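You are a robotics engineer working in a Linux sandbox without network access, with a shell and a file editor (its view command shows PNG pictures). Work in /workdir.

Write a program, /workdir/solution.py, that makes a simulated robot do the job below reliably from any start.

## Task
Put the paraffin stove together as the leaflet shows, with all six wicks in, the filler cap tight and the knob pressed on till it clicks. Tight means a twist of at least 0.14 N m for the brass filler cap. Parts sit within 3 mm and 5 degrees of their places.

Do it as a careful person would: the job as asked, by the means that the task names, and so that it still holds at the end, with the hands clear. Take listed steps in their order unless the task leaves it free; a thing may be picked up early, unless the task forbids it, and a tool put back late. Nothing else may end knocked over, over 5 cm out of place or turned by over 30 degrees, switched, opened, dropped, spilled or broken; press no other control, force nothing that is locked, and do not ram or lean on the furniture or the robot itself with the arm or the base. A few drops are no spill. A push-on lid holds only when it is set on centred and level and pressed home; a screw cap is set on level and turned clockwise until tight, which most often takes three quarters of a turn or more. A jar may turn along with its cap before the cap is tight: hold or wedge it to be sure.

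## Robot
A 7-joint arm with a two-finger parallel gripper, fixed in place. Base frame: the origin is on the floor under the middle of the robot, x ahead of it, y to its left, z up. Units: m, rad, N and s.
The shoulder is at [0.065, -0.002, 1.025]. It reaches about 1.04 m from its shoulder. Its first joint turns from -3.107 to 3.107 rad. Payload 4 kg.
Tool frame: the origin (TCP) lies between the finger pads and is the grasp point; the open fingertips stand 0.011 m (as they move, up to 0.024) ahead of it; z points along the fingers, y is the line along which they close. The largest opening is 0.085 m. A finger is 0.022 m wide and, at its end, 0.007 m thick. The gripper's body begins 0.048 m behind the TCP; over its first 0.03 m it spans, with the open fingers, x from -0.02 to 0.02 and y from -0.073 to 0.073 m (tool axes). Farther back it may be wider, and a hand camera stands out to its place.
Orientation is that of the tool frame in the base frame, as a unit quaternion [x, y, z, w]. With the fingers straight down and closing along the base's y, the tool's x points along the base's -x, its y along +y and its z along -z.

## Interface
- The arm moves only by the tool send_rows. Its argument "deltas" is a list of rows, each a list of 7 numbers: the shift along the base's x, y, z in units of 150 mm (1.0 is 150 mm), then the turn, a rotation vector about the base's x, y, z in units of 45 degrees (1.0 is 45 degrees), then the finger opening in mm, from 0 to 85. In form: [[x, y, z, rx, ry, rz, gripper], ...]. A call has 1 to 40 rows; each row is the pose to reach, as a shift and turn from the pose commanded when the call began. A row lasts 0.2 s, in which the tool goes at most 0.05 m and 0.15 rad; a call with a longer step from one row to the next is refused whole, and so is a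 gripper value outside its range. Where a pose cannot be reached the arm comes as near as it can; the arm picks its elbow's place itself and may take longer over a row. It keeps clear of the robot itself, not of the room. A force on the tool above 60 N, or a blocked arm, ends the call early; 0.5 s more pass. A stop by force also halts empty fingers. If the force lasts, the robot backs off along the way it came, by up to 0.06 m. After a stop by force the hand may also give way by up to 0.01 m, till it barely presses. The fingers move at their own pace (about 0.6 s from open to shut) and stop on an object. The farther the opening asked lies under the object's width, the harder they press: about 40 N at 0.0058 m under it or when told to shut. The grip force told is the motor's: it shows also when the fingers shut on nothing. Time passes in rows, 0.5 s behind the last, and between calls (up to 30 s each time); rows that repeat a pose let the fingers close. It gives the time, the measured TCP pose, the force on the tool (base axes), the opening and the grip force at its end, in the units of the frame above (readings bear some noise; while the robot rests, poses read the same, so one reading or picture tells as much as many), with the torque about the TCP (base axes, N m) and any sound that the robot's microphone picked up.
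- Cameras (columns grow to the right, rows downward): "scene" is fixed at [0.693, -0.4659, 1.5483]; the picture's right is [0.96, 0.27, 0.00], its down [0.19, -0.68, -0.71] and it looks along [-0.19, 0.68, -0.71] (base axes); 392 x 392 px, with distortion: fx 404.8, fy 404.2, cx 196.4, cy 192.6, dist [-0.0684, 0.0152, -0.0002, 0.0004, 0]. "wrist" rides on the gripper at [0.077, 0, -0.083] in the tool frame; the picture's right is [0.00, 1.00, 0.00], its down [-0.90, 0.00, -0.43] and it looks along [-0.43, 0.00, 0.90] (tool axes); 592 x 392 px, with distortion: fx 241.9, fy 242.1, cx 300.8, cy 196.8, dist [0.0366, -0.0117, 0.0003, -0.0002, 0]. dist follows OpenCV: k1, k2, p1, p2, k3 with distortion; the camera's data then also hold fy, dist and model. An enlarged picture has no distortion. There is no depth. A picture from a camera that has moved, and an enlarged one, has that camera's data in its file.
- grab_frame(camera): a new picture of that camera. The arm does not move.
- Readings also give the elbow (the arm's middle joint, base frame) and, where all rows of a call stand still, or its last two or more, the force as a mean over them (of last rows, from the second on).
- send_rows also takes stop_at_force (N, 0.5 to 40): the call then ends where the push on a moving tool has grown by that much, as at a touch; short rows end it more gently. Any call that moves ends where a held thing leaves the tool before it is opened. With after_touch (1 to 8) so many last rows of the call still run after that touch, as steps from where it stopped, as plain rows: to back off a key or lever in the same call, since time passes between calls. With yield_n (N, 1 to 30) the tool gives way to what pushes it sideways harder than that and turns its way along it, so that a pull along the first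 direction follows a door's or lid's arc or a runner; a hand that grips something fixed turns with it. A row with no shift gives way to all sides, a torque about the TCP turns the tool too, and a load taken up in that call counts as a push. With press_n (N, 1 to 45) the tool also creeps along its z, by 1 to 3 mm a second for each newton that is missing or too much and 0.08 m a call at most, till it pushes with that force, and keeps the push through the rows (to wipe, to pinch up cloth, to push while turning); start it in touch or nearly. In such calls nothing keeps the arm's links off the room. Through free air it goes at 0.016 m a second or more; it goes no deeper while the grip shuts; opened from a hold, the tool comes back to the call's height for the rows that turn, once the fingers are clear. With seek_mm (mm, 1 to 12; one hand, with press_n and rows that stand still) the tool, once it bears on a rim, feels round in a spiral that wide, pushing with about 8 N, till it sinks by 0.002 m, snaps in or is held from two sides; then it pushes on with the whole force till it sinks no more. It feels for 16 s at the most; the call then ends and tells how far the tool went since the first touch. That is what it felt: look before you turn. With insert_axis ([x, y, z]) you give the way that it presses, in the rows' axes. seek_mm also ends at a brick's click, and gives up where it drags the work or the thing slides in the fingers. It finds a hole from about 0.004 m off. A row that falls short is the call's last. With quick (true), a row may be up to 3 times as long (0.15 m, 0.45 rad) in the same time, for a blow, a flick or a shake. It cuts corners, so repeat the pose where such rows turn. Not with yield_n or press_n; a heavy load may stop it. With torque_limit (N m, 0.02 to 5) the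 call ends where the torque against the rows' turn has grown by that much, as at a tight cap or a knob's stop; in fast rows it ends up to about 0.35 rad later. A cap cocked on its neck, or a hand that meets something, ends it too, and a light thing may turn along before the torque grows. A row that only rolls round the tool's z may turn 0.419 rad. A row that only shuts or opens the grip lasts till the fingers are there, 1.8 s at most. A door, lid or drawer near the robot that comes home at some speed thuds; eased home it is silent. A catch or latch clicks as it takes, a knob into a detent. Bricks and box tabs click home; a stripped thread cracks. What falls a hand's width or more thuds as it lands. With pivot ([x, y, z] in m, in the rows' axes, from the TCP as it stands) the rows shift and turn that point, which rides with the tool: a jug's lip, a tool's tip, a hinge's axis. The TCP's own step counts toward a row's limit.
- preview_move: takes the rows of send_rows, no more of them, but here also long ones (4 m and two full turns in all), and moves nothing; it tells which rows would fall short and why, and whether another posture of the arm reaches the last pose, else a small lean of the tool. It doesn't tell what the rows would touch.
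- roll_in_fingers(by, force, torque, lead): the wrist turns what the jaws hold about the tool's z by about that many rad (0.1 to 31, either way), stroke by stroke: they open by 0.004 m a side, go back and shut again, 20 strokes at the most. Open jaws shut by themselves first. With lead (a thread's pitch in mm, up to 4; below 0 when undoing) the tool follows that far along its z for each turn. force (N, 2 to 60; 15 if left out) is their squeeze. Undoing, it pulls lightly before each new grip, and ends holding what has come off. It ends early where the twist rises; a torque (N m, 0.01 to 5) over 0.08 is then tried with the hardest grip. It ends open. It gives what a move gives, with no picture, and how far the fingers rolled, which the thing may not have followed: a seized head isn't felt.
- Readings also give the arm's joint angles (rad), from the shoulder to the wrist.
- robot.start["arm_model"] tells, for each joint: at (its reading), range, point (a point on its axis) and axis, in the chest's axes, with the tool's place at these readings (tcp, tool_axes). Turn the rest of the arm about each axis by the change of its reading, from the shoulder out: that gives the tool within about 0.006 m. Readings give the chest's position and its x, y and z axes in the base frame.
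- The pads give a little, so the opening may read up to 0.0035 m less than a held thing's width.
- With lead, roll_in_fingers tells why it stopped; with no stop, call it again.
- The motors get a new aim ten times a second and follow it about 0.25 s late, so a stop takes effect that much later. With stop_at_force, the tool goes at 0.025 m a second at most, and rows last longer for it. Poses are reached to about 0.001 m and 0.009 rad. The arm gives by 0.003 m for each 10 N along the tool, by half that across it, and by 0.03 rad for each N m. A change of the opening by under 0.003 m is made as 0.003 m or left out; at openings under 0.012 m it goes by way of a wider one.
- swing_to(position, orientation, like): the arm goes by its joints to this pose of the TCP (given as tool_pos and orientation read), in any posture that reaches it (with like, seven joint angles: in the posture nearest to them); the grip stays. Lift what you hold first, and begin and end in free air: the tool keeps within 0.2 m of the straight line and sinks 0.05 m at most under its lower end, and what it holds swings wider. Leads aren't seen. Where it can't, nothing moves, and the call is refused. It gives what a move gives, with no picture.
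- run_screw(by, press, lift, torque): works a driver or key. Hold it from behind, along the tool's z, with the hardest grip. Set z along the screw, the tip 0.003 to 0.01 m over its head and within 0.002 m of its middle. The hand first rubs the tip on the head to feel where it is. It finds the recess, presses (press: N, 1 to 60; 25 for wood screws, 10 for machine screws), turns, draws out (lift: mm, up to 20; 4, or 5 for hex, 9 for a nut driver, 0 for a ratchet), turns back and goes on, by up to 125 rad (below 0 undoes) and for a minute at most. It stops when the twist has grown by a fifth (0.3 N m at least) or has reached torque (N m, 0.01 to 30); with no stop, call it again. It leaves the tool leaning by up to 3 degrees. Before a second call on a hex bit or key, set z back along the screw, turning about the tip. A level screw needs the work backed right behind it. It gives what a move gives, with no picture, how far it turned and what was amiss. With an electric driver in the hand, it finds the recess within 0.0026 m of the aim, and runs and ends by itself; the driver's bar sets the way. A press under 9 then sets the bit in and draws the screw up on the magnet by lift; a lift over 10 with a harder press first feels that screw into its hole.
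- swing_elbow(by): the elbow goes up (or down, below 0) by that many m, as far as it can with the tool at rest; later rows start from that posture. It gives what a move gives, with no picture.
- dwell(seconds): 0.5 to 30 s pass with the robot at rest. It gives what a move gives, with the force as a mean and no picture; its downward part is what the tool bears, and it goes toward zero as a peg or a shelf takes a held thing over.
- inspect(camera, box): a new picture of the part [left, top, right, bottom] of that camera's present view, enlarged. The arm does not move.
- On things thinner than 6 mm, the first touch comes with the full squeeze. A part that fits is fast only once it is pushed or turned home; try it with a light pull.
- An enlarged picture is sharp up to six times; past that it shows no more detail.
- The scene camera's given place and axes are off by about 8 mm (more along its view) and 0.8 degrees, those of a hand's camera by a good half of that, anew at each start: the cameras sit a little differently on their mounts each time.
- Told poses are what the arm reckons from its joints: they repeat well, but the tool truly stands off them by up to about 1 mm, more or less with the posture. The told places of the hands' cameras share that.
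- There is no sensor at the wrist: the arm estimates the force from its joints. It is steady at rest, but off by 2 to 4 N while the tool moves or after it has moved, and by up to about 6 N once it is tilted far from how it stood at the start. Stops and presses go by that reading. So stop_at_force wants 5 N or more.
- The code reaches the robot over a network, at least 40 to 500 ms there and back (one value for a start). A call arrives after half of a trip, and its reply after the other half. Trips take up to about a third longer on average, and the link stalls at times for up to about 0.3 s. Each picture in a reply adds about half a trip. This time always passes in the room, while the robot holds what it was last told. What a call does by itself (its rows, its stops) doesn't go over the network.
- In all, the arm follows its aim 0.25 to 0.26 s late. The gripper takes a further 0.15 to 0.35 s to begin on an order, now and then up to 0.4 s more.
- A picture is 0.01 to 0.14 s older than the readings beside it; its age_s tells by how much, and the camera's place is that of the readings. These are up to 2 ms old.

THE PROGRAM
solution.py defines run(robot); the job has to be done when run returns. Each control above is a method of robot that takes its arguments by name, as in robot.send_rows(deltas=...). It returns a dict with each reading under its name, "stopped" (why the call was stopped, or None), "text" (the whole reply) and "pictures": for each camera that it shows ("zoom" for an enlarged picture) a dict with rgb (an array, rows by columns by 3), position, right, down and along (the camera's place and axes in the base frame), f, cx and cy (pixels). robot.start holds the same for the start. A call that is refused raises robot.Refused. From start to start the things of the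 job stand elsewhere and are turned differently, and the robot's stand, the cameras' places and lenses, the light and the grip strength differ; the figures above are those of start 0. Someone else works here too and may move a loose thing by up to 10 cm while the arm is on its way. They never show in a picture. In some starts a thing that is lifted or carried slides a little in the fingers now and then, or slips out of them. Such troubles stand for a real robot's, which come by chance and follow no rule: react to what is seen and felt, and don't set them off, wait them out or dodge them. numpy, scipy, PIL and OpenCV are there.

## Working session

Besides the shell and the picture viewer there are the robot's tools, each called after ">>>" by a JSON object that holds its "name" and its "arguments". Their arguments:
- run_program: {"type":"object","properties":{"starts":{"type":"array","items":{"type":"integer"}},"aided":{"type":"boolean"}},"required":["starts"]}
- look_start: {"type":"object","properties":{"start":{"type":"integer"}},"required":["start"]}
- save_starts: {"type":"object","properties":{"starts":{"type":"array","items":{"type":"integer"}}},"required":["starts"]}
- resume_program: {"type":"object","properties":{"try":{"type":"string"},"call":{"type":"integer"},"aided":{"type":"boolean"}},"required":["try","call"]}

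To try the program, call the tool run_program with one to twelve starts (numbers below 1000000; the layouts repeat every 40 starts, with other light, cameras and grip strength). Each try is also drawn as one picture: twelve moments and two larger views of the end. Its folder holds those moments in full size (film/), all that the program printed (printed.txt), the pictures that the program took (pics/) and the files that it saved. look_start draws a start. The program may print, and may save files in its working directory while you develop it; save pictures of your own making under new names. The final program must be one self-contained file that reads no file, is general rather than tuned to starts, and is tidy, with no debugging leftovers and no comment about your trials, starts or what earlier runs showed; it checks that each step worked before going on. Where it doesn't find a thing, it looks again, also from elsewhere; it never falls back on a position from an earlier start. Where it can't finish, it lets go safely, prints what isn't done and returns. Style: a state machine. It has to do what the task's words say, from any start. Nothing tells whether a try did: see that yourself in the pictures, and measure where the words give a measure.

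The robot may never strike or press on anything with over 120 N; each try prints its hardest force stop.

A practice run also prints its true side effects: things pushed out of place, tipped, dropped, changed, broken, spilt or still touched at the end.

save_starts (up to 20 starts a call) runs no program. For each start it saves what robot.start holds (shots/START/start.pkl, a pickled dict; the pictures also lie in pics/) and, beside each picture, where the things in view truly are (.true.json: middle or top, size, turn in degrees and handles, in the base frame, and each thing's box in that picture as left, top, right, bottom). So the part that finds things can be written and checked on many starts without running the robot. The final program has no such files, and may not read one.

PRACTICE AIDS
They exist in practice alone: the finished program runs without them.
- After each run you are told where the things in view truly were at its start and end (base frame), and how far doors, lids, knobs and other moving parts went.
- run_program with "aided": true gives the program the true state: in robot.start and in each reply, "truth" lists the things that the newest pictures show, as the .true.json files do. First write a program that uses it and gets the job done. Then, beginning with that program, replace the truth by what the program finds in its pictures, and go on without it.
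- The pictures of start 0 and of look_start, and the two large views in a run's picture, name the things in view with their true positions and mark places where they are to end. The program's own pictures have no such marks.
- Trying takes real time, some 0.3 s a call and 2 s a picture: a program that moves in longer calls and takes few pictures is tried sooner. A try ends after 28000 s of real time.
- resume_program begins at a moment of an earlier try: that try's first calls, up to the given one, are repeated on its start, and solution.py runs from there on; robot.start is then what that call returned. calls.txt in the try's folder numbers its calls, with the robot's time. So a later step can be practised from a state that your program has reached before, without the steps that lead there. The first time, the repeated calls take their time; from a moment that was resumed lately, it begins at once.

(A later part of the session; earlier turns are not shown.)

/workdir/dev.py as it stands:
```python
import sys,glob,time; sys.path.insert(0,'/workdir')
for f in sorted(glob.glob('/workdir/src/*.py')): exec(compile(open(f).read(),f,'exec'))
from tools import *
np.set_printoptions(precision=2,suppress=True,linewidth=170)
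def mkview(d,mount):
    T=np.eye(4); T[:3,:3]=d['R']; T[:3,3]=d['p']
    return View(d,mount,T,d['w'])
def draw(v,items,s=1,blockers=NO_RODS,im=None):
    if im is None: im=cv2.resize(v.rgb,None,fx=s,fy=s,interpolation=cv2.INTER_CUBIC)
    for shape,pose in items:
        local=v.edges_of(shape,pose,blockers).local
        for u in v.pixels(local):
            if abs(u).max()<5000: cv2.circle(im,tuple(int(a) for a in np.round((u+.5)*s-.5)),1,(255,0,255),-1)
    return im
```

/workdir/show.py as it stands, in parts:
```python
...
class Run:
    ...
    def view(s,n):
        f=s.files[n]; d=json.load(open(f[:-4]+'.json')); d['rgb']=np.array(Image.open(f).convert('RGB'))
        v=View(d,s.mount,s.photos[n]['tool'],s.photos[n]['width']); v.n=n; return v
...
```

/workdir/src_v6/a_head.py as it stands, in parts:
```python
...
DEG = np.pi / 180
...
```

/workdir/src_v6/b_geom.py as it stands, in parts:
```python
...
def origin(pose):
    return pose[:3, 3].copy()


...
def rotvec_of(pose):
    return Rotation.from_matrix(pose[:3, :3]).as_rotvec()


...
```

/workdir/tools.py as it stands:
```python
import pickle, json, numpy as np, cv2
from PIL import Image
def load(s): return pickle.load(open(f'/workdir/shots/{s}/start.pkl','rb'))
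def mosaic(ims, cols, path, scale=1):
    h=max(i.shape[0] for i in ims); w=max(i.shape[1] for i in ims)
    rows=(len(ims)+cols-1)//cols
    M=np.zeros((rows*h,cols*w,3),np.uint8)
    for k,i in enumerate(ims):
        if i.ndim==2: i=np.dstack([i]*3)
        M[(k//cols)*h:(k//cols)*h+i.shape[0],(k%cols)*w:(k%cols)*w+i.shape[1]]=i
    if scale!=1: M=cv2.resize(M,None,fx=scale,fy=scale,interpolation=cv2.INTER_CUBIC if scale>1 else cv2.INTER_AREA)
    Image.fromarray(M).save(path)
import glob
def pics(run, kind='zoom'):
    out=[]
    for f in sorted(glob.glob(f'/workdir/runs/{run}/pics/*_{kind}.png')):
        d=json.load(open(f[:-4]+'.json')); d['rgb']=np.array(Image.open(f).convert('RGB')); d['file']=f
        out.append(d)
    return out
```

```bash
cd /workdir && cat show.py; cat exp/hooks.py; python show.py 028_start96 172 172- 196 196-
```

```text
"""show.py run [view numbers, suffix - for no overlay]: overlays the logged room"""
from dev import *
class Run:
    def __init__(s,run):
        s.dir=f'/workdir/runs/{run}' if '_' in run else glob.glob(f'/workdir/runs/{run}*')[0]
        s.files=sorted(glob.glob(s.dir+'/pics/*_zoom.png'),key=lambda f:int(f.split('/')[-1].split('_')[0])); s.d=pickle.load(open(s.dir+'/log.pkl','rb')); s.log=s.d['log']; s.photos=s.d['photos']
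        s.mount=Mount(); s.mount.offset=[e for e in s.log if 'snap' in e][-1]['snap']['mount']
    def view(s,n):
        f=s.files[n]; d=json.load(open(f[:-4]+'.json')); d['rgb']=np.array(Image.open(f).convert('RGB'))
        v=View(d,s.mount,s.photos[n]['tool'],s.photos[n]['width']); v.n=n; return v
    def entry(s,n): return [e for e in s.log if n in e.get('views',())][-1]
    def room(s,snap):
        r=Room(); r.table=snap['table']; r.clutter=s.d['clutter']; r.free=s.d['free']; r.map_points=s.d['map_points']; T=[r.tank,r.rack,*r.parts]
        for t,(p,b,st) in zip(T,snap['things']): t.pose=None if p is None else p.copy(); t.base=None if b is None else T[b]; t.step=None if st is None else STEPS[st]
        return r,(None if snap['part'] is None else T[snap['part']])
    def truth(s,n,name):
        T=s.photos[n]['truth'] or []; T=T.get('things',[]) if isinstance(T,dict) else T
        return [t for t in T if name in t['name']]
    def result(s,n):
        e=s.entry(n); room,part=s.room(e['after']); w=e['what']
        if w=='measure_stove': return room.stove(),room.tank.pose,room.rods(without=[room.tank,*room.seated()])
        if w=='measure_held': return part.shape,e['snap']['tool']@(e['result'][0] if isinstance(e['result'],tuple) else e['result']),NO_RODS
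        if w=='measure_loose': return part.shape,part.pose,room.rods(without=[part])
        return part.shape,e['result'][2],room.rods(without=[part])
if __name__=='__main__':
    R=Run(sys.argv[1]); ims=[]
    for a in sys.argv[2:]:
        n=int(a.rstrip('-')); v=R.view(n)
        if a.endswith('-'): ims.append(v.rgb.copy())
        else: sh,p,b=R.result(n); ims.append(draw(v,[(sh,p)],blockers=b))
        cv2.putText(ims[-1],a,(5,20),0,.6,(255,255,0),2)
    mosaic(ims,2 if len(ims)<=4 else 3,'/workdir/tmp/show.png',1 if len(ims)<=4 else .8)


# ======== development hooks
import pickle, time, functools, sys
np.set_printoptions(precision=1, suppress=True, linewidth=200)
DEV = dict(job=None, n=0, log=[], photos=[], t0=time.process_time(), clock=0, calls=0, drop=None, drops={}, skip=False, rng=np.random.default_rng(1))
def _pose_txt(p):
    if p is None: return 'None'
    j = DEV['job']; z = j.room.table
    return '(%.1f %.1f %.1f) tilt %.1f dir %.0f yaw %.1f' % (p[0,3]*1e3, p[1,3]*1e3, (p[2,3]-z)*1e3, tilt_of(p)/DEG, bearing(axis(p))/DEG, yaw(p)/DEG)
def _snap(job):
    r = job.room; T = [r.tank, r.rack, *r.parts]
    return dict(mount=job.arm.mount.offset, table=r.table, opening=job.arm.opening, tool=job.arm.tool, width=job.arm.width, done=job.steps_done, part=T.index(job.part) if job.part in T else None,
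        things=[(None if t.pose is None else t.pose.copy(), T.index(t.base) if t.base else None, [s is t.step for s in STEPS].index(True) if t.step else None) for t in T])
def _state(name):
    f = getattr(Job, name)
    @functools.wraps(f)
    def g(self, *a):
        DEV['job'] = self
        print('>>', name, self.step.kind.name if self.steps_done < len(STEPS) else '', 't=%.0f cpu=%.0f call=%d' % (DEV['clock'], time.process_time()-DEV['t0'], DEV['calls']))
        if name in ('choose_part', 'approach'): DEV['log'].append(dict(what=name, snap=_snap(self), call=DEV['calls']))
        return f(self, *a)
    setattr(Job, name, g)
for _n in 'find_tank survey choose_part search approach make_room shove take_hold carry line_up lower let_go set_down press_knob tighten_cap recover give_up finish'.split(): _state(_n)
_read0 = Arm._read
def _read(self, r):
    DEV['clock'] = r.get('clock', 0); DEV['q'] = r.get('joint angles')
    extra = [l for l in r.get('text','').split('\n') if l and l.split(':')[0] not in ('clock','tool_pos','orientation','wrist_force','moment','gripper_width','grasp_force','joint angles','elbow','chest position','chest axes','mean force') and 'joints allow' not in l]
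    if r.get('stopped') or r.get('heard') or ('out of reach' in r.get('text','') and 'short by' in r['text']):
        print('   !!', (r.get('stopped') or '').replace('the force on the tool changed by as much as was asked; the commanded pose now lies on the row\'s line, as far along as the tool got','TOUCH'), '|', r.get('heard'), '| F', np.array(r['wrist_force']), 'w %.1f' % (r['gripper_width']*1e3), 'tcp', np.array(r['tool_pos'])*1e3, 'q', np.array(r['joint angles']), [e[:190] for e in extra if not e.startswith(('stopped','heard','stops so'))])
    return _read0(self, r)
Arm._read = _read
_photo0 = Arm.photo
def _photo(self, *a, **k):
    v = _photo0(self, *a, **k); v.n = DEV['n']; DEV['n'] += 1; DEV['photos'].append(dict(tool=v.tool, width=v.width, truth=DEV.get('truth'), clock=DEV['clock'], tag=DEV.get('tag')))
    return v
Arm.photo = _photo
TN = {'knob':'red wick knob','filler cap':'brass filler cap','wick':'cotton wick','inner sleeve':'inner burner sleeve','outer sleeve':'outer burner sleeve','chimney':'green chimney','leg':'stove leg','top ring':'black top ring','pan support':'pan support','tank':'stove tank'}
def _true(kind, pose):
    T = DEV.get('truth') or []
    T = T.get('things', []) if isinstance(T, dict) else T
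    L = [t for t in T if t['name'] == TN[kind.name]]
    if not L or pose is None: return ''
    c = apply(pose, kind.shape.middle)
    t = min(L, key=lambda t: norm(t['centre'] - c))
    return '| T-e %s tilt %s yaw %s' % ((t['centre'] - c) * 1e3, t['tilt'], t['yaw'])
def _keep(name, *results):
    f = globals()[name]
    def g(*a, **k):
        r = f(*a, **k); DEV.setdefault('r_' + name, []).append(r); return r
    globals()[name] = g
_keep('fit'); _keep('settle')
def _eye(name, report):
    f = getattr(Eyes, name)
    def g(self, *a, **k):
        job = DEV['job']; snap = _snap(job); n0 = DEV['n']; DEV['r_fit'] = []; DEV['r_settle'] = []; t0 = time.process_time()
        r = f(self, *a, **k)
        ns = [v.n for v in a[1]] if name == 'locate' else list(range(n0, DEV['n']))
        print('     ', name, 'v', ns, report(self, r, *a))
        DEV['log'].append(dict(what=name, snap=snap, after=_snap(job), views=ns, args=[x for x in a if isinstance(x, np.ndarray)], result=tuple(r) if isinstance(r, Match) else r, call=DEV['calls']))
        return r
    setattr(Eyes, name, g)
_eye('measure_loose', lambda e, r, p: 'score %.2f %s %s' % (DEV['r_settle'][-1].score, _pose_txt(DEV['r_settle'][-1].pose), _true(p.kind, DEV['r_settle'][-1].pose)))
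_eye('measure_stove', lambda e, r, *a: 'scores %s %s %s' % (' '.join('%.2f' % m.score for m in DEV['r_settle']), _pose_txt(e.room.tank.pose), _true(TANK, e.room.tank.pose)))
_eye('measure_held', lambda e, r, p, h: '%s %s change %s %.1fdeg w %.1f %s' % (' '.join('%.2f/%.0f' % (m.score, m.merit) for m in DEV['r_fit'][:3]), 'SLID' * int(r[1]), (origin(e.arm.tool @ r[0]) - origin(e.arm.tool @ h)) * 1e3, turn_along([r[0], h]) / DEG, e.arm.width * 1e3, _true(p.kind, e.arm.tool @ r[0])))
_eye('measure_seated', lambda e, r, p, *a: '%s score %.2f off %s tilt %.1f yaw %.1f %s' % (' '.join('%.2f/%.0f' % (m.score, m.merit) for m in DEV['r_fit']), r.score, (origin(r.pose) - origin(e.room.seat(DEV['job'].step))) * 1e3, tilt_of(r.pose) / DEG, wrap(yaw(r.pose) - yaw(e.room.tank.pose), p.kind.symmetry or 1e-3) / DEG, _true(p.kind, r.pose)))
_eye('locate', lambda e, r, p, *a: 'candidates %d cpu %.0f' % (len(r), time.process_time() - DEV['t0']))
_eye('confirm', lambda e, r, p, *a: 'LOCATE %s score %.2f size %.0f %s %s' % (p.kind.name, r.score, r.size, _pose_txt(r.pose), _true(p.kind, r.pose)))
def _tool_txt(t): return 'rel %.0f pitch %.0f roll %.0f' % (wrap(heading_of(t)-azimuth_of(origin(t)))/DEG, pitch_of(t)/DEG, np.arcsin(t[2,1])/DEG)
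_bg0 = Planner.best_grip
def _bg(self):
    c, g = _bg0(self)
    if g is not None: print('      grip cost %.2f' % c, g.family, _tool_txt(g.tool), 'crowd %.1f' % self.crowding(g.tool, g.opening), 'open %.0f' % ((g.opening - g.width) * 1e3), _pose_txt(self.part.pose))
    return c, g
Planner.best_grip = _bg
_bs0 = Planner.best_setting
def _bs(self, held, width, bound=np.inf, aside=False):
    c, s = _bs0(self, held, width, bound, aside)
    if s is not None and np.isinf(bound): print('      setting cost %.2f' % c, 'seat' if s.on_seat else 'ASIDE', _tool_txt(s.tool), _pose_txt(s.tool @ held))
    return c, s
Planner.best_setting = _bs
_sh0 = Planner.best_shove
def _sh(self):
    t = _sh0(self)
    if t is not None: print('      SHOVE', _tool_txt(t[0]), origin(t[0]) * 1e3, (origin(t[1]) - origin(t[0])) * 1e3)
    return t
Planner.best_shove = _sh
_route0 = route
def route(start, goal, balls, columns, table, spacing, ground=None):
    way = _route0(start, goal, balls, columns, table, spacing, ground)
    job = DEV['job']
    if ground:
        DEV['log'].append(dict(what='route', snap=_snap(job), way=np.array(way), load=balls[-1], goal=goal))
        key = job.steps_done
        if DEV['drops'].get(key, 0) > 0:
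            pts = [origin(start) + UP * h for h in np.arange(0, way[0][2,3] - start[2,3], .016)] + [origin(p) for p in way]
            pts = [p for p in pts if p[2] > start[2,3] + 0.05] or pts[-1:]
            DEV['drop'] = pts[DEV['rng'].integers(len(pts))]
    return way
_send0 = Arm._send
def _send(self, poses, **o):
    if DEV['drop'] is not None and self.holding:
        hit = [k for k, p in enumerate(poses) if norm(origin(p) - DEV['drop']) < 0.016]
        if hit:
            k = max(hit[0] - 1, 0); poses = (poses + poses[-1:] * 3)[:k + 4][:40]; DEV['drop'] = None; DEV['drops'][DEV['job'].steps_done] -= 1
            rows = [[*(origin(p) - origin(self.aim)) / 0.15, *rotvec_of(p @ inverse(self.aim)) / (np.pi / 4), 0 if i < k else min(self.width * 1e3 + 14, 85)] for i, p in enumerate(poses)]
            self.holding = False; self._read(self.robot.send_rows(deltas=np.array(rows).tolist())); self._read(self.robot.dwell(seconds=.6)); self.opening = self.width
            print('   DROPPED on purpose at', origin(self.tool) * 1e3); raise Slipped('dropped on purpose')
    return _send0(self, poses, **o)
Arm._send = _send
class _Counter:
    def __init__(s, r): s._r = r
    def __getattr__(s, n):
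        a = getattr(s._r, n)
        if n in ('Refused', 'start'): return a
        def f(**k):
            DEV['calls'] += 1
            r = a(**k)
            if r.get('truth') is not None: DEV['truth'] = r['truth']
            return r
        return f
_give0 = Job.give_up
def _give(self):
    if not DEV['skip'] or self.part is None or self.step.kind in (RING, PAN): return _give0(self)
    if self.step.kind is LEG: STEPS[14:] = []
    if self.waiting: self.part = self.waiting
    print('SKIPPING', self.step.kind.name); _give0(self)
    if self.arm.holding: self.release()
    self.part.lose(); self.part.kind = RACK; self.steps_done += 1
    return self.choose_part
Job.give_up = _give
def run(robot):
    try:
        job = Job(_Counter(robot)); DEV['job'] = job
        DEV['rng'] = np.random.default_rng(int(abs(robot.start['tool_pos'][0]) * 1e6) + DEV.get('seed', 0))
        job.run()
    except Exception:
        import traceback; traceback.print_exc(file=sys.stdout); print('CRASH')
    finally:
        r = job.room
        pickle.dump(dict(log=DEV['log'], photos=DEV['photos'], clutter=r.clutter, free=r.free, map_points=r.map_points, cam=job.arm.camera_in_tool), open('log.pkl', 'wb'))
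        print(' ' * 3000)
```

View /workdir/tmp/show.png

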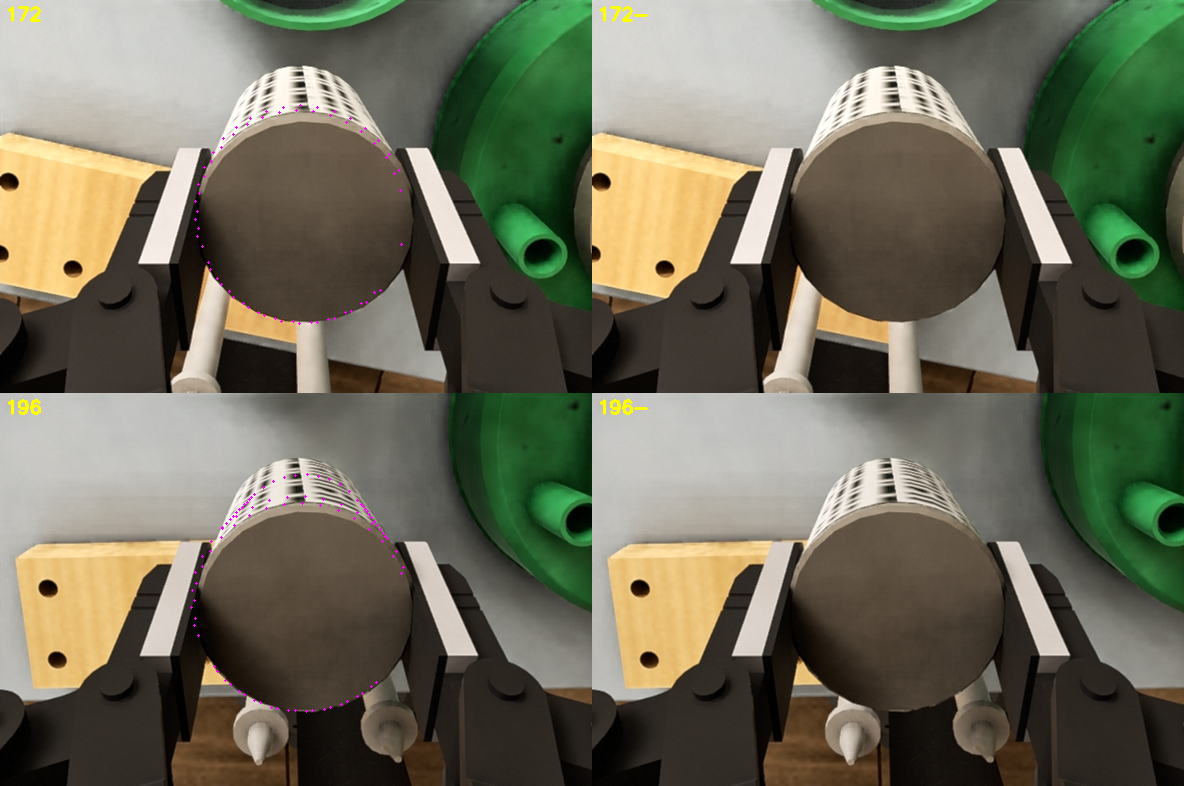

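```bash
cd /workdir && for d in runs/02[0-8]_start*; do awk -v d=$(basename $d) '/^>>/{s=$2" "$3" "$4} /SLID/{print d, s, $0}' $d/printed.txt; done | sed 's/  */ /g; s/measure_held//' | cut -c1-190; cat dev.py | head -60
```

```text
021_start0 carry leg t=600  v [165] 0.45/19 0.42/18 0.69/35 SLID change [-0.1 -0.1 -1.5] 13.2deg w 17.1 | T-e [ 0. -0. 1.3] tilt 0 yaw -33.0
021_start1 carry knob t=89  v [21] 0.61/12 0.65/12 0.79/23 SLID change [ -2. -1.7 -10.1] 8.3deg w 27.6 
021_start4 line_up leg t=504  v [141] 0.44/19 0.52/24 0.69/34 SLID change [0.4 0.5 0.6] 3.5deg w 17.6 | T-e [-1.4 -1. -1.1] tilt 0 yaw -79.0
021_start4 line_up leg t=579  v [171] 0.49/22 0.54/25 0.64/31 SLID change [-0. -0.6 1.1] 2.6deg w 17.2 | T-e [-1.6 -1.4 -1.2] tilt 1 yaw -4.0
021_start5 line_up leg t=577  v [147] 0.48/23 0.55/26 0.73/38 SLID change [ 1.4 0.6 -0.6] 1.8deg w 17.5 | T-e [-0.4 0.5 -1.6] tilt 0 yaw -121.0
021_start6 line_up filler cap  v [32] 0.43/13 0.46/14 0.62/21 SLID change [ 1. -1.7 -0.8] 8.5deg w 31.6 | T-e [-0.1 1.9 0.9] tilt 0 yaw -158.0
024_start10 line_up wick t=515  v [87] 0.14/1 0.31/6 0.47/12 SLID change [8.1 1.1 4.6] 11.7deg w 10.1 | T-e [-3.3 -1.1 -4.9] tilt 4 yaw -6.0
024_start10 line_up wick t=519  v [91] 0.23/4 0.25/5 0.62/20 SLID change [-22.7 -7.6 3.7] 27.7deg w 10.1 | T-e [ 7.2 3.5 -5.1] tilt 5 yaw -9.0
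024_start10 line_up wick t=528  v [98] 0.32/7 0.31/6 0.64/17 SLID change [-5.1 3.8 4.9] 8.1deg w 10.1 | T-e [10.6 -9.2 -5.4] tilt 22 yaw -78.0
024_start10 line_up wick t=536  v [105] 0.22/4 0.29/6 0.68/17 SLID change [ 19.2 -19.6 2.5] 28.8deg w 10.1 | T-e [ 0.8 -1.4 -3.6] tilt 30 yaw -88.0
024_start10 carry inner sleeve  v [199] 0.49/25 0.51/27 0.72/48 SLID change [ 0.1 0.6 -17.8] 19.6deg w 45.5 | T-e [ 2.2 -9.5 16.5] tilt 180 yaw 29.0
024_start10 line_up leg t=2058  v [283] 0.30/12 0.34/12 0.47/19 SLID change [ 37.7 -18.1 1. ] 23.3deg w 11.5 | T-e [-11.7 6.7 -6.6] tilt 179 yaw -47.0
024_start10 line_up leg t=2146  v [336] 0.33/11 0.36/13 0.53/24 SLID change [12.1 14.7 -1.2] 10.8deg w 11.5 | T-e [-24.2 -26. 8.1] tilt 139 yaw 24.0
024_start10 carry leg t=2231  v [361] 0.31/11 0.23/7 0.36/15 SLID change [ 5.1 -44.4 12.1] 22.0deg w 11.5 | T-e [-3.4 18.2 -8.7] tilt 156 yaw 34.0
024_start10 line_up leg t=2284  v [366] 0.28/11 0.33/13 0.44/20 SLID change [ -7.4 4.9 -15.7] 6.6deg w 11.5 | T-e [ 5.5 -1.6 18.4] tilt 179 yaw -105.0
024_start10 carry leg t=2497  v [403] 0.23/7 0.41/15 0.59/23 SLID change [ 4.7 -19.3 16.3] 13.7deg w 11.2 | T-e [ 1.9 3. -29.6] tilt 179 yaw -96.0
024_start10 line_up leg t=2509  v [405] 0.23/6 0.27/9 0.45/17 SLID change [-5.3 19.4 11.7] 18.8deg w 11.2 | T-e [ -1.7 8.2 -37.1] tilt 168 yaw -79.0
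024_start10 line_up leg t=2515  v [409] 0.05/-3 0.20/5 0.50/19 SLID change [ 5.5 -26. 12.8] 18.8deg w 11.2 | T-e [ -3.5 1.3 -47.8] tilt 174 yaw -102.0
024_start10 line_up leg t=2524  v [415] 0.23/6 0.29/9 0.46/19 SLID change [-0.9 7.6 4.3] 9.2deg w 11.2 | T-e [-14.4 15.7 -47.6] tilt 163 yaw -82.0
024_start10 line_up leg t=2534  v [426] 0.15/3 0.22/7 0.37/15 SLID change [ 28.6 -11.7 12.9] 27.4deg w 11.2 | T-e [-10.7 12.2 -55.6] tilt 166 yaw -92.0
024_start10 carry top ring  v [550] 0.12/1 0.40/26 0.73/54 SLID change [ -4.5 0.6 -12.8] 7.5deg w 3.5 | T-e [-0.5 -0.1 0.7] tilt 7 yaw -47.0
024_start12 carry wick t=531  v [91] 0.37/8 0.39/8 0.67/15 SLID change [-10.1 3.9 -8.5] 24.4deg w 10.0 | T-e [ 0.8 -0.1 9.8] tilt 142 yaw -151.0
024_start12 carry pan support  v [570] 0.28/19 0.37/29 0.67/61 SLID change [-2.4 3.5 -1.1] 1.3deg w 5.9 
024_start14 carry knob t=325  v [37] 0.62/10 0.66/12 0.77/23 SLID change [ 3.4 0.6 -10.9] 10.0deg w 27.3 | T-e [-2. 0.1 11.3] tilt 0 yaw 26.0
024_start14 carry filler cap  v [58] 0.29/8 0.32/9 0.70/25 SLID change [-1.5 -0.9 -6.2] 9.0deg w 31.9 | T-e [-0.4 1.1 2.4] tilt 53 yaw 33.0
024_start14 line_up inner sleeve  v [159] 0.55/30 0.55/31 0.74/43 SLID change [ 1.7 2. -3.5] 5.4deg w 45.1 | T-e [-0.8 -0.7 -0.9] tilt 1 yaw 13.0
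024_start14 line_up inner sleeve  v [179] 0.42/25 0.49/29 0.67/44 SLID change [-3.1 -6.9 -1.3] 9.6deg w 45.1 | T-e [0.8 2.3 1.5] tilt 0 yaw 180.0
024_start14 line_up inner sleeve  v [186] 0.59/36 0.64/40 0.77/51 SLID change [3.8 5.2 3.1] 9.6deg w 45.1 | T-e [-1.7 0.6 -1. ] tilt 9 yaw -175.0
024_start14 carry chimney t=1874  v [210] 0.40/37 0.42/39 0.53/53 SLID change [ 0.5 -0.5 -1.8] 1.3deg w 3.5 | T-e [0. 0.1 2. ] tilt 0 yaw 153.0
024_start14 carry chimney t=2193  v [235] 0.44/43 0.47/47 0.60/62 SLID change [ 0.8 -0.7 -1.6] 1.1deg w 4.0 | T-e [0.2 0.3 1.3] tilt 180 yaw -115.0
024_start14 carry leg t=2296  v [252] 0.43/20 0.46/21 0.68/35 SLID change [ 5.5 -1.4 -3.8] 4.5deg w 12.1 | T-e [-0.5 0.5 -1. ] tilt 30 yaw -75.0
024_start14 line_up top ring  v [404] 0.13/2 0.46/26 0.65/41 SLID change [-2.4 3.7 -5.7] 3.6deg w 2.0 | T-e [-0.4 -0.5 -0.3] tilt 1 yaw 76.0
024_start14 line_up top ring  v [426] 0.33/18 0.49/31 0.66/44 SLID change [2.9 2.9 1.7] 2.6deg w 2.9 | T-e [-1.6 -0.2 -0.9] tilt 2 yaw 68.0
024_start14 carry pan support  v [690] 0.20/14 0.27/25 0.57/64 SLID change [ 1. 0.4 11.7] 4.3deg w 5.5 | T-e [-0.2 -0.4 3.4] tilt 2 yaw -32.0
024_start14 carry pan support  v [691] 0.57/65 0.57/64 0.77/95 SLID change [ 0.2 -1.9 3.5] 8.8deg w 5.5 | T-e [-1.3 -0.7 -0.4] tilt 2 yaw -32.0
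024_start15 carry chimney t=2440  v [235] 0.06/-4 0.24/14 0.49/36 SLID change [ 8.4 -8.8 5.2] 6.1deg w 2.4 | T-e [ 1.4 -3.3 -6.9] tilt 119 yaw 35.0
024_start15 carry chimney t=2446  v [236] 0.49/36 0.52/39 0.80/65 SLID change [-1.8 -4.4 -7. ] 7.1deg w 2.4 | T-e [ 1.2 -0.6 -1.2] tilt 119 yaw 35.0
024_start15 carry pan support  v [454] 0.45/54 0.53/68 0.77/103 SLID change [-1.7 -1.5 -3.3] 3.9deg w 6.0 | T-e [ 1. 0.4 -0.4] tilt 5 yaw 44.0
025_start13 line_up chimney t=516  v [124] 0.57/56 0.60/59 0.78/80 SLID change [-0.1 -1.4 -0.9] 3.6deg w 1.5 | T-e [ 1.3 -0.6 0.2] tilt 0 yaw -54.0
025_start14 carry knob t=112  v [21] 0.50/13 0.55/16 0.71/23 SLID change [-0.7 -2.4 -2. ] 4.9deg w 27.5 | T-e [-0.8 0.4 2.1] tilt 0 yaw 115.0
025_start14 carry inner sleeve  v [103] 0.48/28 0.52/32 0.66/41 SLID change [-0.4 -5.8 -0.1] 8.7deg w 44.9 | T-e [-0.7 2.1 0.5] tilt 0 yaw 45.0
025_start14 line_up inner sleeve  v [114] 0.63/39 0.69/45 0.79/53 SLID change [2.1 4. 1.1] 5.6deg w 44.9 | T-e [-0.6 0.3 -1.1] tilt 6 yaw 32.0
025_start14 carry leg t=775  v [156] 0.38/12 0.38/13 0.50/19 SLID change [-0.9 -2. -2.6] 16.4deg w 12.1 | T-e [ -1.9 -1.8 -10.2] tilt 89 yaw -44.0
026_start16 line_up filler cap  v [66] 0.58/13 0.68/15 0.73/24 SLID change [-3.3 5.7 -0.5] 19.6deg w 31.2 | T-e [ 1.4 -3.4 4.6] tilt 0 yaw -177.0
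026_start16 line_up filler cap  v [82] 0.53/15 0.59/17 0.76/24 SLID change [-0.9 1.1 -0.7] 7.1deg w 31.2 | T-e [-2.4 -1.1 6.5] tilt 18 yaw 66.0
026_start16 line_up chimney t=1717  v [311] 0.25/18 0.60/61 0.77/80 SLID change [-2.2 1.7 -1.9] 1.5deg w 2.7 | T-e [ 0.2 -0.4 0.1] tilt 1 yaw -80.0
026_start17 carry knob t=670  v [91] 0.49/7 0.51/7 0.70/12 SLID change [ 1.5 -0.7 6.7] 15.4deg w 17.9 
026_start17 line_up filler cap  v [121] 0.31/7 0.43/11 0.64/20 SLID change [-0.8 0.5 0.8] 6.9deg w 31.9 | T-e [ 0.5 -0.5 -0.5] tilt 176 yaw -165.0
026_start17 carry inner sleeve  v [457] 0.42/24 0.53/32 0.74/49 SLID change [ 1.5 -0.4 -1.6] 10.1deg w 45.2 | T-e [0.4 0.3 1.1] tilt 0 yaw -22.0
026_start18 line_up knob t=482  v [71] 0.56/16 0.63/19 0.72/22 SLID change [ 1.3 -2. -8.2] 2.7deg w 27.7 
026_start18 line_up filler cap  v [112] 0.35/7 0.45/10 0.60/18 SLID change [ 1.8 5.6 -16.5] 22.0deg w 31.5 | T-e [-1.6 -1.8 16.8] tilt 179 yaw -65.0
026_start18 carry inner sleeve  v [700] 0.39/12 0.49/16 0.63/23 SLID change [ 1.7 -0.7 -1.7] 35.1deg w 59.7 | T-e [-2.3 1.5 0.2] tilt 90 yaw 156.0
026_start18 line_up leg t=11619  v [1489] 0.52/31 0.56/32 0.71/44 SLID change [ 2.1 -1. -0.4] 13.2deg w 11.8 | T-e [-1.9 -0.3 -1.1] tilt 0 yaw 71.0
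026_start19 line_up knob t=355  v [89] 0.50/14 0.53/15 0.74/23 SLID change [-1.5 -2.2 -0.8] 4.9deg w 27.7 
026_start19 carry leg t=2612  v [412] 0.52/15 0.51/15 0.63/23 SLID change [ 0.2 -1.4 -2.8] 11.1deg w 12.2 | T-e [0.3 0.6 2.5] tilt 81 yaw -47.0
026_start19 carry leg t=2796  v [465] 0.39/21 0.48/27 0.69/42 SLID change [-6.4 3. 1.3] 11.1deg w 11.8 | T-e [ 1.3 0.9 -1. ] tilt 2 yaw -21.0
026_start19 carry top ring  v [570] 0.05/-3 0.23/7 0.70/46 SLID change [-5.4 6.7 -4.6] 14.4deg w 2.3 | T-e [-0.3 -0.1 1.4] tilt 50 yaw -83.0
027_start42 carry knob t=217  v [30] 0.30/8 0.38/11 0.72/25 SLID change [2.7 0.7 1.1] 7.6deg w 27.6 
027_start42 carry outer sleeve  v [158] 0.45/34 0.52/41 0.68/60 SLID change [-0.3 -0.9 -2.2] 2.0deg w 3.6 | T-e [1.9 0. 1.6] tilt 0 yaw -45.0
027_start42 carry outer sleeve  v [168] 0.51/41 0.51/42 0.70/62 SLID change [-1.5 -0.9 -1.1] 0.8deg w 3.9 | T-e [1.6 0.1 0.9] tilt 0 yaw 16.0
027_start45 carry knob t=419  v [54] 0.59/11 0.66/13 0.73/21 SLID change [-1.1 3.3 -6.6] 12.0deg w 27.7 
027_start45 line_up filler cap  v [85] 0.48/14 0.53/15 0.77/26 SLID change [ 5. -6.7 -6.5] 20.8deg w 31.7 | T-e [-2.8 1.8 5.3] tilt 3 yaw 114.0
027_start47 carry filler cap  v [70] 0.55/15 0.67/17 0.79/28 SLID change [ 3.8 -1.7 -3. ] 12.9deg w 31.7 | T-e [-4. 1.8 4.8] tilt 58 yaw 50.0
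027_start47 line_up filler cap  v [75] 0.46/14 0.46/14 0.78/27 SLID change [-1.3 1.4 2.3] 2.0deg w 31.2 | T-e [ 0.8 -4.4 4.8] tilt 1 yaw 40.0
027_start51 line_up knob t=199  v [32] 0.42/9 0.49/11 0.65/18 SLID change [-2.1 -1.6 -3.3] 5.3deg w 27.1 
027_start51 line_up knob t=307  v [67] 0.44/11 0.50/13 0.63/18 SLID change [-2.5 0.1 -2.5] 8.5deg w 28.1 
027_start51 carry knob t=418  v [89] 0.57/21 0.45/16 0.79/30 SLID change [1.1 1.6 1.2] 4.4deg w 28.1 
027_start51 line_up knob t=598  v [110] 0.25/4 0.30/6 0.70/21 SLID change [ 1.9 -2.4 0.6] 9.5deg w 27.7 
027_start58 line_up outer sleeve  v [150] 0.47/41 0.48/42 0.63/56 SLID change [ 0.3 -0.1 -1.3] 4.1deg w 4.2 | T-e [0.2 0.7 1.3] tilt 0 yaw -3.0
027_start58 carry leg t=791  v [169] 0.49/29 0.49/29 0.65/42 SLID change [0.2 0.6 0.2] 6.4deg w 17.5 | T-e [-1.3 1.3 -0.2] tilt 1 yaw -59.0
028_start81 carry knob t=110  v [21] 0.53/9 0.58/10 0.76/20 SLID change [ -2.1 -4.7 -11.1] 12.9deg w 27.5 
028_start83 carry knob t=97  v [21] 0.56/15 0.62/18 0.75/24 SLID change [ 0.9 0.8 -2.5] 8.1deg w 27.5 
028_start83 carry filler cap  v [31] 0.23/5 0.34/9 0.77/28 SLID change [ 0.5 0. -9.6] 2.3deg w 31.3 | T-e [ 0.2 -1.1 -0.6] tilt 1 yaw -41.0
028_start83 line_up leg t=831  v [176] 0.50/29 0.50/29 0.48/30 SLID change [-0.9 0.7 2.4] 4.8deg w 17.2 | T-e [ 0. -0.5 -1.7] tilt 0 yaw -153.0
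028_start83 carry top ring  v [200] 0.10/0 0.37/22 0.68/55 SLID change [ 5.8 2.2 -12.4] 7.3deg w 2.3 | T-e [-0.2 -0.1 0.6] tilt 3 yaw -48.0
028_start84 line_up leg t=628  v [156] 0.52/31 0.52/31 0.69/46 SLID change [-1.8 0.4 -3.5] 4.4deg w 17.6 | T-e [ 1.5 -1.4 3.1] tilt 3 yaw -127.0
028_start85 carry filler cap  v [31] 0.46/13 0.46/13 0.71/24 SLID change [-0.1 -0.3 -4.3] 1.9deg w 31.3 | T-e [-1.6 0.3 0.3] tilt 0 yaw 69.0
028_start85 carry outer sleeve  v [125] 0.25/15 0.30/20 0.34/25 SLID change [-1. -3.8 -8.4] 4.1deg w 3.7 | T-e [-0.2 2.9 8.5] tilt 0 yaw -45.0
028_start85 line_up outer sleeve  v [127] 0.44/36 0.47/38 0.67/58 SLID change [1. 3.7 8.6] 3.7deg w 3.7 | T-e [-1.2 1. 0.2] tilt 4 yaw -34.0
028_start88 carry leg t=660  v [155] 0.28/13 0.34/17 0.51/31 SLID change [ -0.6 -1.4 -10.8] 2.7deg w 17.5 | T-e [ 0.9 2.6 10.1] tilt 2 yaw -72.0
028_start96 carry knob t=95  v [21] 0.37/9 0.43/11 0.63/18 SLID change [ 0.5 -2.7 -0.4] 8.9deg w 27.6 
028_start96 carry filler cap  v [31] 0.39/12 0.44/14 0.65/21 SLID change [-0. -3.3 -0.5] 8.1deg w 31.6 | T-e [1. 3. 0.3] tilt 1 yaw -117.0
028_start96 line_up inner sleeve  v [104] 0.36/16 0.46/22 0.66/35 SLID change [-16.6 8.8 4.6] 22.1deg w 45.2 | T-e [ 7.3 -3.1 -2.8] tilt 0 yaw 139.0
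028_start96 carry inner sleeve  v [172] 0.34/19 0.40/23 0.56/34 SLID change [ -3.8 -15.8 -2. ] 16.8deg w 45.2 | T-e [1.7 8.4 3.4] tilt 0 yaw 106.0
028_start96 carry inner sleeve  v [196] 0.42/25 0.48/28 0.62/36 SLID change [-1.4 -5.9 -0.6] 10.9deg w 44.9 | T-e [0.3 4.1 0.7] tilt 1 yaw -176.0
028_start97 line_up leg t=645  v [157] 0.55/35 0.55/35 0.65/44 SLID change [ 0.8 -0.4 0.1] 2.3deg w 17.2 | T-e [-1.4 -0.4 0.1] tilt 0 yaw 0.0
import sys,glob,time; sys.path.insert(0,'/workdir')
for f in sorted(glob.glob('/workdir/src/*.py')): exec(compile(open(f).read(),f,'exec'))
from tools import *
np.set_printoptions(precision=2,suppress=True,linewidth=170)
def mkview(d,mount):
    T=np.eye(4); T[:3,:3]=d['R']; T[:3,3]=d['p']
    return View(d,mount,T,d['w'])
def draw(v,items,s=1,blockers=NO_RODS,im=None):
    if im is None: im=cv2.resize(v.rgb,None,fx=s,fy=s,interpolation=cv2.INTER_CUBIC)
    for shape,pose in items:
        local=v.edges_of(shape,pose,blockers).local
        for u in v.pixels(local):
            if abs(u).max()<5000: cv2.circle(im,tuple(int(a) for a in np.round((u+.5)*s-.5)),1,(255,0,255),-1)
    return im
```

```bash
cd /workdir && cat src/e_arm.py
```

```text
# ---------------------------------------------------------------- the arm

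UPPER_ARM, FOREARM, WRIST_TO_TCP = 0.4208, 0.3143, 0.31
LONGEST_REACH = 0.72    # from the shoulder to the middle of the wrist
MOST_BEND = 2.0         # between the forearm and the fingers
EASY_JOINTS = np.array([0.0, 0.1, 0.0, 1.4, 0.0, 1.4, 0.0])
ROW_TURN = 0.13
GRIP_DEPTH = 8 * MM     # from the point that is gripped to the fingertips


class Trouble(Exception):
    """A step did not go as planned."""


class Slipped(Trouble):
    """The part has left the fingers."""


class NotThere(Trouble):
    """The part is not where it was thought to be."""


class FellShort(Trouble):
    """The arm cannot take a pose from its present posture."""


def wrist_of(tool):
    """The middle of the wrist, from the shoulder."""
    return origin(tool) - WRIST_TO_TCP * axis(tool) - SHOULDER


def forearm_to(wrist):
    """The direction of the forearm with the elbow up."""
    stretch = norm(wrist)
    droop = np.arccos(np.clip((FOREARM ** 2 + stretch ** 2 - UPPER_ARM ** 2) / (2 * FOREARM * stretch), -1, 1))
    return apply(frame(rotvec=compass(bearing(wrist) + np.pi / 2) * droop), wrist / stretch)


def lean_of(tool):
    """The turn that takes the fingers from straight down to where they point."""
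    return swing(-UP, axis(tool))


def twist_of(tool):
    """How far the hand is turned about its fingers, from having its camera on the side away from the robot."""
    return wrap(heading_of(frame(rotvec=-lean_of(tool)) @ tool) - azimuth_of(origin(tool)))


def strain(tool):
    """How awkward a tool pose is for the arm; infinite unless it is reached with the elbow up and the hand dipped."""
    wrist = wrist_of(tool)
    stretch = norm(wrist)
    if not 0.27 < stretch < LONGEST_REACH:
        return np.inf
    forearm, twist = forearm_to(wrist), twist_of(tool)
    bend, hinge = angle_between(forearm, axis(tool)), np.cross(forearm, axis(tool))
    dip = hinge @ compass(bearing(wrist) + np.pi / 2)
    roll = abs(twist + wrap(np.arctan2(hinge @ tool[:3, 0], -hinge @ tool[:3, 1]) - twist))
    if bend > MOST_BEND or dip < 0.1 or max(roll, abs(twist)) > 2.8:
        return np.inf
    return (max(stretch - 0.68, 0) * 25 + max(bend - 1.7, 0) * 3 + max(0.4 - dip, 0) * 4
            + 0.15 * roll + max(roll - 2.1, 0) * 2)


def within_reach(tool, pivot=(0, 0, 0)):
    """Leans a tool pose toward the robot, about a point in the tool's frame, as far as the arm needs to reach it."""
    side = compass(azimuth_of(origin(tool)) - np.pi / 2)
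    for angle in np.arange(0, 45, 2) * DEG:
        leaning = turned(tool, side * angle, apply(tool, pivot)) if angle else tool
        wrist, share = wrist_of(leaning), 0.97 if angle else 1
        if norm(wrist) < LONGEST_REACH * share and angle_between(forearm_to(wrist), axis(leaning)) < MOST_BEND * share:
            return leaning
    return tool


def drawn_back(tool, distance):
    return moved(tool, -axis(tool) * distance)


def hand_balls(width):
    """Balls (centre in the tool frame, radius) that fill the hand at this opening."""
    tip, half = fingertip(width) / MM, width / 2 / MM
    finger = [(x, half + 3.5, tip - back, 3.8) for x in (-7.5, 0, 7.5) for back in (3.5, 10, 17, 25, 33)]
    finger += [(0, half + 7.5, tip - back, 6) for back in (13, 21, 29, 37)]
    finger += [(x, half + 7, tip - 50, 10) for x in (-9, 9)] + [(x, half / 2 + 11, -55, 10) for x in (-9, 9)]
    finger += [(0, half + 20, tip - 50, 10), (0, 38 + 0.6 * half, -50, 10), (0, 52 + 0.25 * half, -70, 12)]
    finger += [(0, 20, -75, 25), (70, 25, -168, 22)]
    body = [(0, 0, z, 47) for z in (-118, -160, -210, -260, -310)]
    body += [(84, 0, -94, 19), (57, 0, -105, 9), (-48, 0, -95, 24)]
    return np.vstack([finger, np.multiply(finger, (1, -1, 1, 1)), body]) * MM


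def place_balls(pose, balls):
    return np.c_[apply(pose, balls[:, :3]), balls[:, 3]]


def blend(a, b, shares):
    """Poses between two tool poses. The hand turns the way that does not wind up its wrist."""
    azimuths = azimuth_of(origin(a)), azimuth_of(origin(b))
    start, end = (np.r_[origin(tool), apply(spin(-azimuth), lean_of(tool)), twist_of(tool), azimuth]
                  for tool, azimuth in zip((a, b), azimuths))
    change = end - start
    change[7] = wrap(change[7])
    if abs(wrap(change[6])) < 0.5:
        change[6] = wrap(change[6])
    return [frame(values[0:3], UP * values[7]) @ frame(rotvec=values[3:6]) @ hand_down((0, 0, 0), values[6])
            for values in start + np.outer(shares, change)]


def turn_along(poses):
    return sum(norm(rotvec_of(inverse(a) @ b)) for a, b in zip(poses, poses[1:]))


class Arm:
    """The robot's controls and cameras, in poses of the base frame."""

    def __init__(self, robot):
        self.robot = robot
        self.sounds = []
        self.holding = False
        self._read(robot.start)
        self.opening = min(self.width, 0.085)
        self.mount = Mount()
        self.finder = View(robot.start["pictures"]["wrist"], self.mount)
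        self.camera_in_tool = inverse(self.tool) @ self.finder.told

    def _read(self, reply):
        self.tool = self.aim = frame(reply["tool_pos"], Rotation.from_quat(reply["orientation"]).as_rotvec())
        self.force, self.width = np.array(reply["wrist_force"]), reply["gripper_width"]
        self.joints = np.array(reply["joint angles"])
        self.sounds.append(str(reply.get("heard") or ""))
        if self.holding and (self.width < 0.6 * MM or "left the tool" in (reply["stopped"] or "")):
            self.holding = False
            raise Slipped("the part has left the fingers")
        return reply

    def has_heard(self, word):
        return any(word in sound for sound in self.sounds)

    def _send(self, poses, **options):
        """Sends one row for each pose. Gives the reason if the robot stopped, and the number of rows that it tried."""
        rows = [[*(origin(pose) - origin(self.aim)) / 0.15, *rotvec_of(pose @ inverse(self.aim)) / (np.pi / 4),
                 self.opening / MM] for pose in poses]
        reply = self._read(self.robot.send_rows(deltas=np.array(rows).tolist(), **options))
        short = re.search(r"out of reach\D*(\d+)", reply["text"])
        tried = int(short[1]) if short else len(poses)
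        if short and not reply["stopped"]:
            self.aim = poses[tried - 1]
        return reply["stopped"], tried

    def follow(self, waypoints, step, leeway, **options):
        """Goes through these poses, falling short by leeway at most. Gives the reason if the robot stopped."""
        poses = []
        for a, b in zip([self.aim, *waypoints], waypoints):
            turn = turn_along(blend(a, b, np.linspace(0, 1, 5)))
            count = int(max(norm(origin(b) - origin(a)) / step, turn / ROW_TURN)) + 1
            poses += blend(a, b, np.arange(1, count + 1) / count)
        while poses:
            batch = poses[:38 if turn_along(poses[:38]) < 2.7 else 20]
            stopped, tried = self._send(batch + batch[-1:] * (len(batch) == len(poses)), **options)
            if stopped:
                return stopped
            if norm(origin(self.aim) - origin(self.tool)) + 0.1 * turn_along([self.aim, self.tool]) > leeway:
                raise FellShort("the arm fell short")
            poses = poses[tried:]
        return None

    def move(self, *waypoints, step=0.045, leeway=0.025):
        stopped = self.follow(waypoints, step, leeway)
        if stopped:
            raise Trouble(stopped)

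    def travel(self, way, step=0.045):
        """Goes a long way through free air, and lifts the elbow if it has swung aside."""
        self.move(*way, step=step)
        if abs(self.joints[2]) > 0.4:
            self._read(self.robot.swing_elbow(by=0.3))

    def feel(self, pose, limit=6):
        """Goes gently to a pose and stops at a touch. Tells whether there was one.

        The force is only an estimate, so a stop far from the pose counts once a firmer push has got no farther.
        """
        left = np.inf
        for extra in (0, 4, 4, 4):
            if not self.follow([pose], 4 * MM, 5 * MM, stop_at_force=limit + extra):
                return False
            before, left = left, norm(origin(pose) - origin(self.tool))
            if left < 3 * MM or left > before - 1.5 * MM:
                break
        return True

    def rise(self, height):
        self.move(within_reach(moved(self.tool, UP * height)), step=0.01, leeway=np.inf)

    def nudge(self, shift):
        """Shifts the aim a little and waits, so that the force read is the one at rest."""
        self._send([moved(self.aim, shift)] * 2)

    def set_opening(self, opening):
        self.holding, self.opening = False, opening
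        self._send([self.aim])

    def swing_to(self, pose, like=None):
        """Goes to a pose by the joints, ending near these angles, or else with the elbow up and the wrist unwound."""
        like = np.r_[azimuth_of(origin(pose)), EASY_JOINTS[1:6], twist_of(pose)] if like is None else like
        self._read(self.robot.swing_to(position=origin(pose).tolist(), like=like.tolist(),
                                       orientation=Rotation.from_matrix(pose[:3, :3]).as_quat().tolist()))

    def tool_at(self, joints):
        """The tool's pose at these joint angles."""
        model, pose = self.robot.start["arm_model"], frame(self.robot.start["chest position"])
        for point, direction, change in zip(model["point"], model["axis"], joints - model["at"]):
            pose = pose @ turned(np.eye(4), unit(direction) * change, point)
        return pose @ frame(model["tcp"], Rotation.from_matrix(np.transpose(model["tool_axes"])).as_rotvec())

    def unwind(self):
        """Lifts the wrist high and then takes the easiest posture, in swings so short that their way is known."""
        easy = np.r_[azimuth_of(origin(self.tool)), EASY_JOINTS[1:]]
        for goal in (np.where([0, 1, 0, 1, 0, 0, 0], easy, self.joints), easy):
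            count = int(abs(goal - self.joints).max() / 0.5) + 1
            for joints in np.linspace(self.joints, goal, count + 1)[1:]:
                self.swing_to(self.tool_at(joints), joints)

    def screw(self, turns, torque, lead):
        """Turns what lies between the fingers clockwise. Tells whether the twist rose to the torque."""
        reply = self._read(self.robot.roll_in_fingers(by=2 * np.pi * turns, force=20, torque=torque, lead=lead))
        self.opening = min(self.width, 0.085)
        return "torque" in (reply["stopped"] or "")

    def photo(self, points=None, margin=0.0):
        """A wrist picture, enlarged to these points and a margin round them."""
        size = self.finder.size
        low, high = np.zeros(2), size
        if points is not None:
            local = apply(inverse(self.tool @ self.camera_in_tool @ self.mount.offset), points)
            pixels = np.clip(self.finder.pixels(local), 0, size)
            middle = (pixels.min(0) + pixels.max(0)) / 2
            half = np.ptp(pixels, axis=0) * 0.52 + margin * self.finder.focal / max(np.median(local[:, 2]), 0.05)
            half = size * np.clip((half / size).max(), 1 / 11, 1 / 2)
            middle = np.clip(middle, half, size - half)
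            low, high = middle - half, middle + half
        reply = self.robot.inspect(camera="wrist", box=np.r_[low, high].round().astype(int).tolist())
        return View(reply["pictures"]["zoom"], self.mount, self.tool, self.width)

    def scene(self):
        return View(self.robot.grab_frame(camera="scene")["pictures"]["scene"], Mount())
```

```bash
cd /workdir && cat > t56.py <<'EOF'
from show import *
ims=[]
for run,n in (('028_start96',6),('028_start80',6),('028_start83',6),('028_start85',6)):
    R=Run(run); v=R.view(n); print(v.width, v.focal, v.rgb.shape, origin(R.mount.offset)*1e3, rotvec_of(R.mount.offset)/DEG)
    im=v.rgb.copy()
    ims.append(im)
mosaic(ims,2,'/workdir/tmp/show.png',1)
EOF
python t56.py
```

```text
0.0852 246.9 (393, 592, 3) [-0.68 -1.23  7.32] [-0.08 -0.44 -0.79]
0.0851 246.9 (393, 592, 3) [-1.29 -3.55 -2.19] [ 0.14 -0.2  -0.25]
0.0853 246.9 (393, 592, 3) [-0.51  0.43  4.07] [0.48 0.42 0.32]
0.0853 246.9 (393, 592, 3) [-5.04  1.12  1.6 ] [ 0.15  0.31 -0.16]
```

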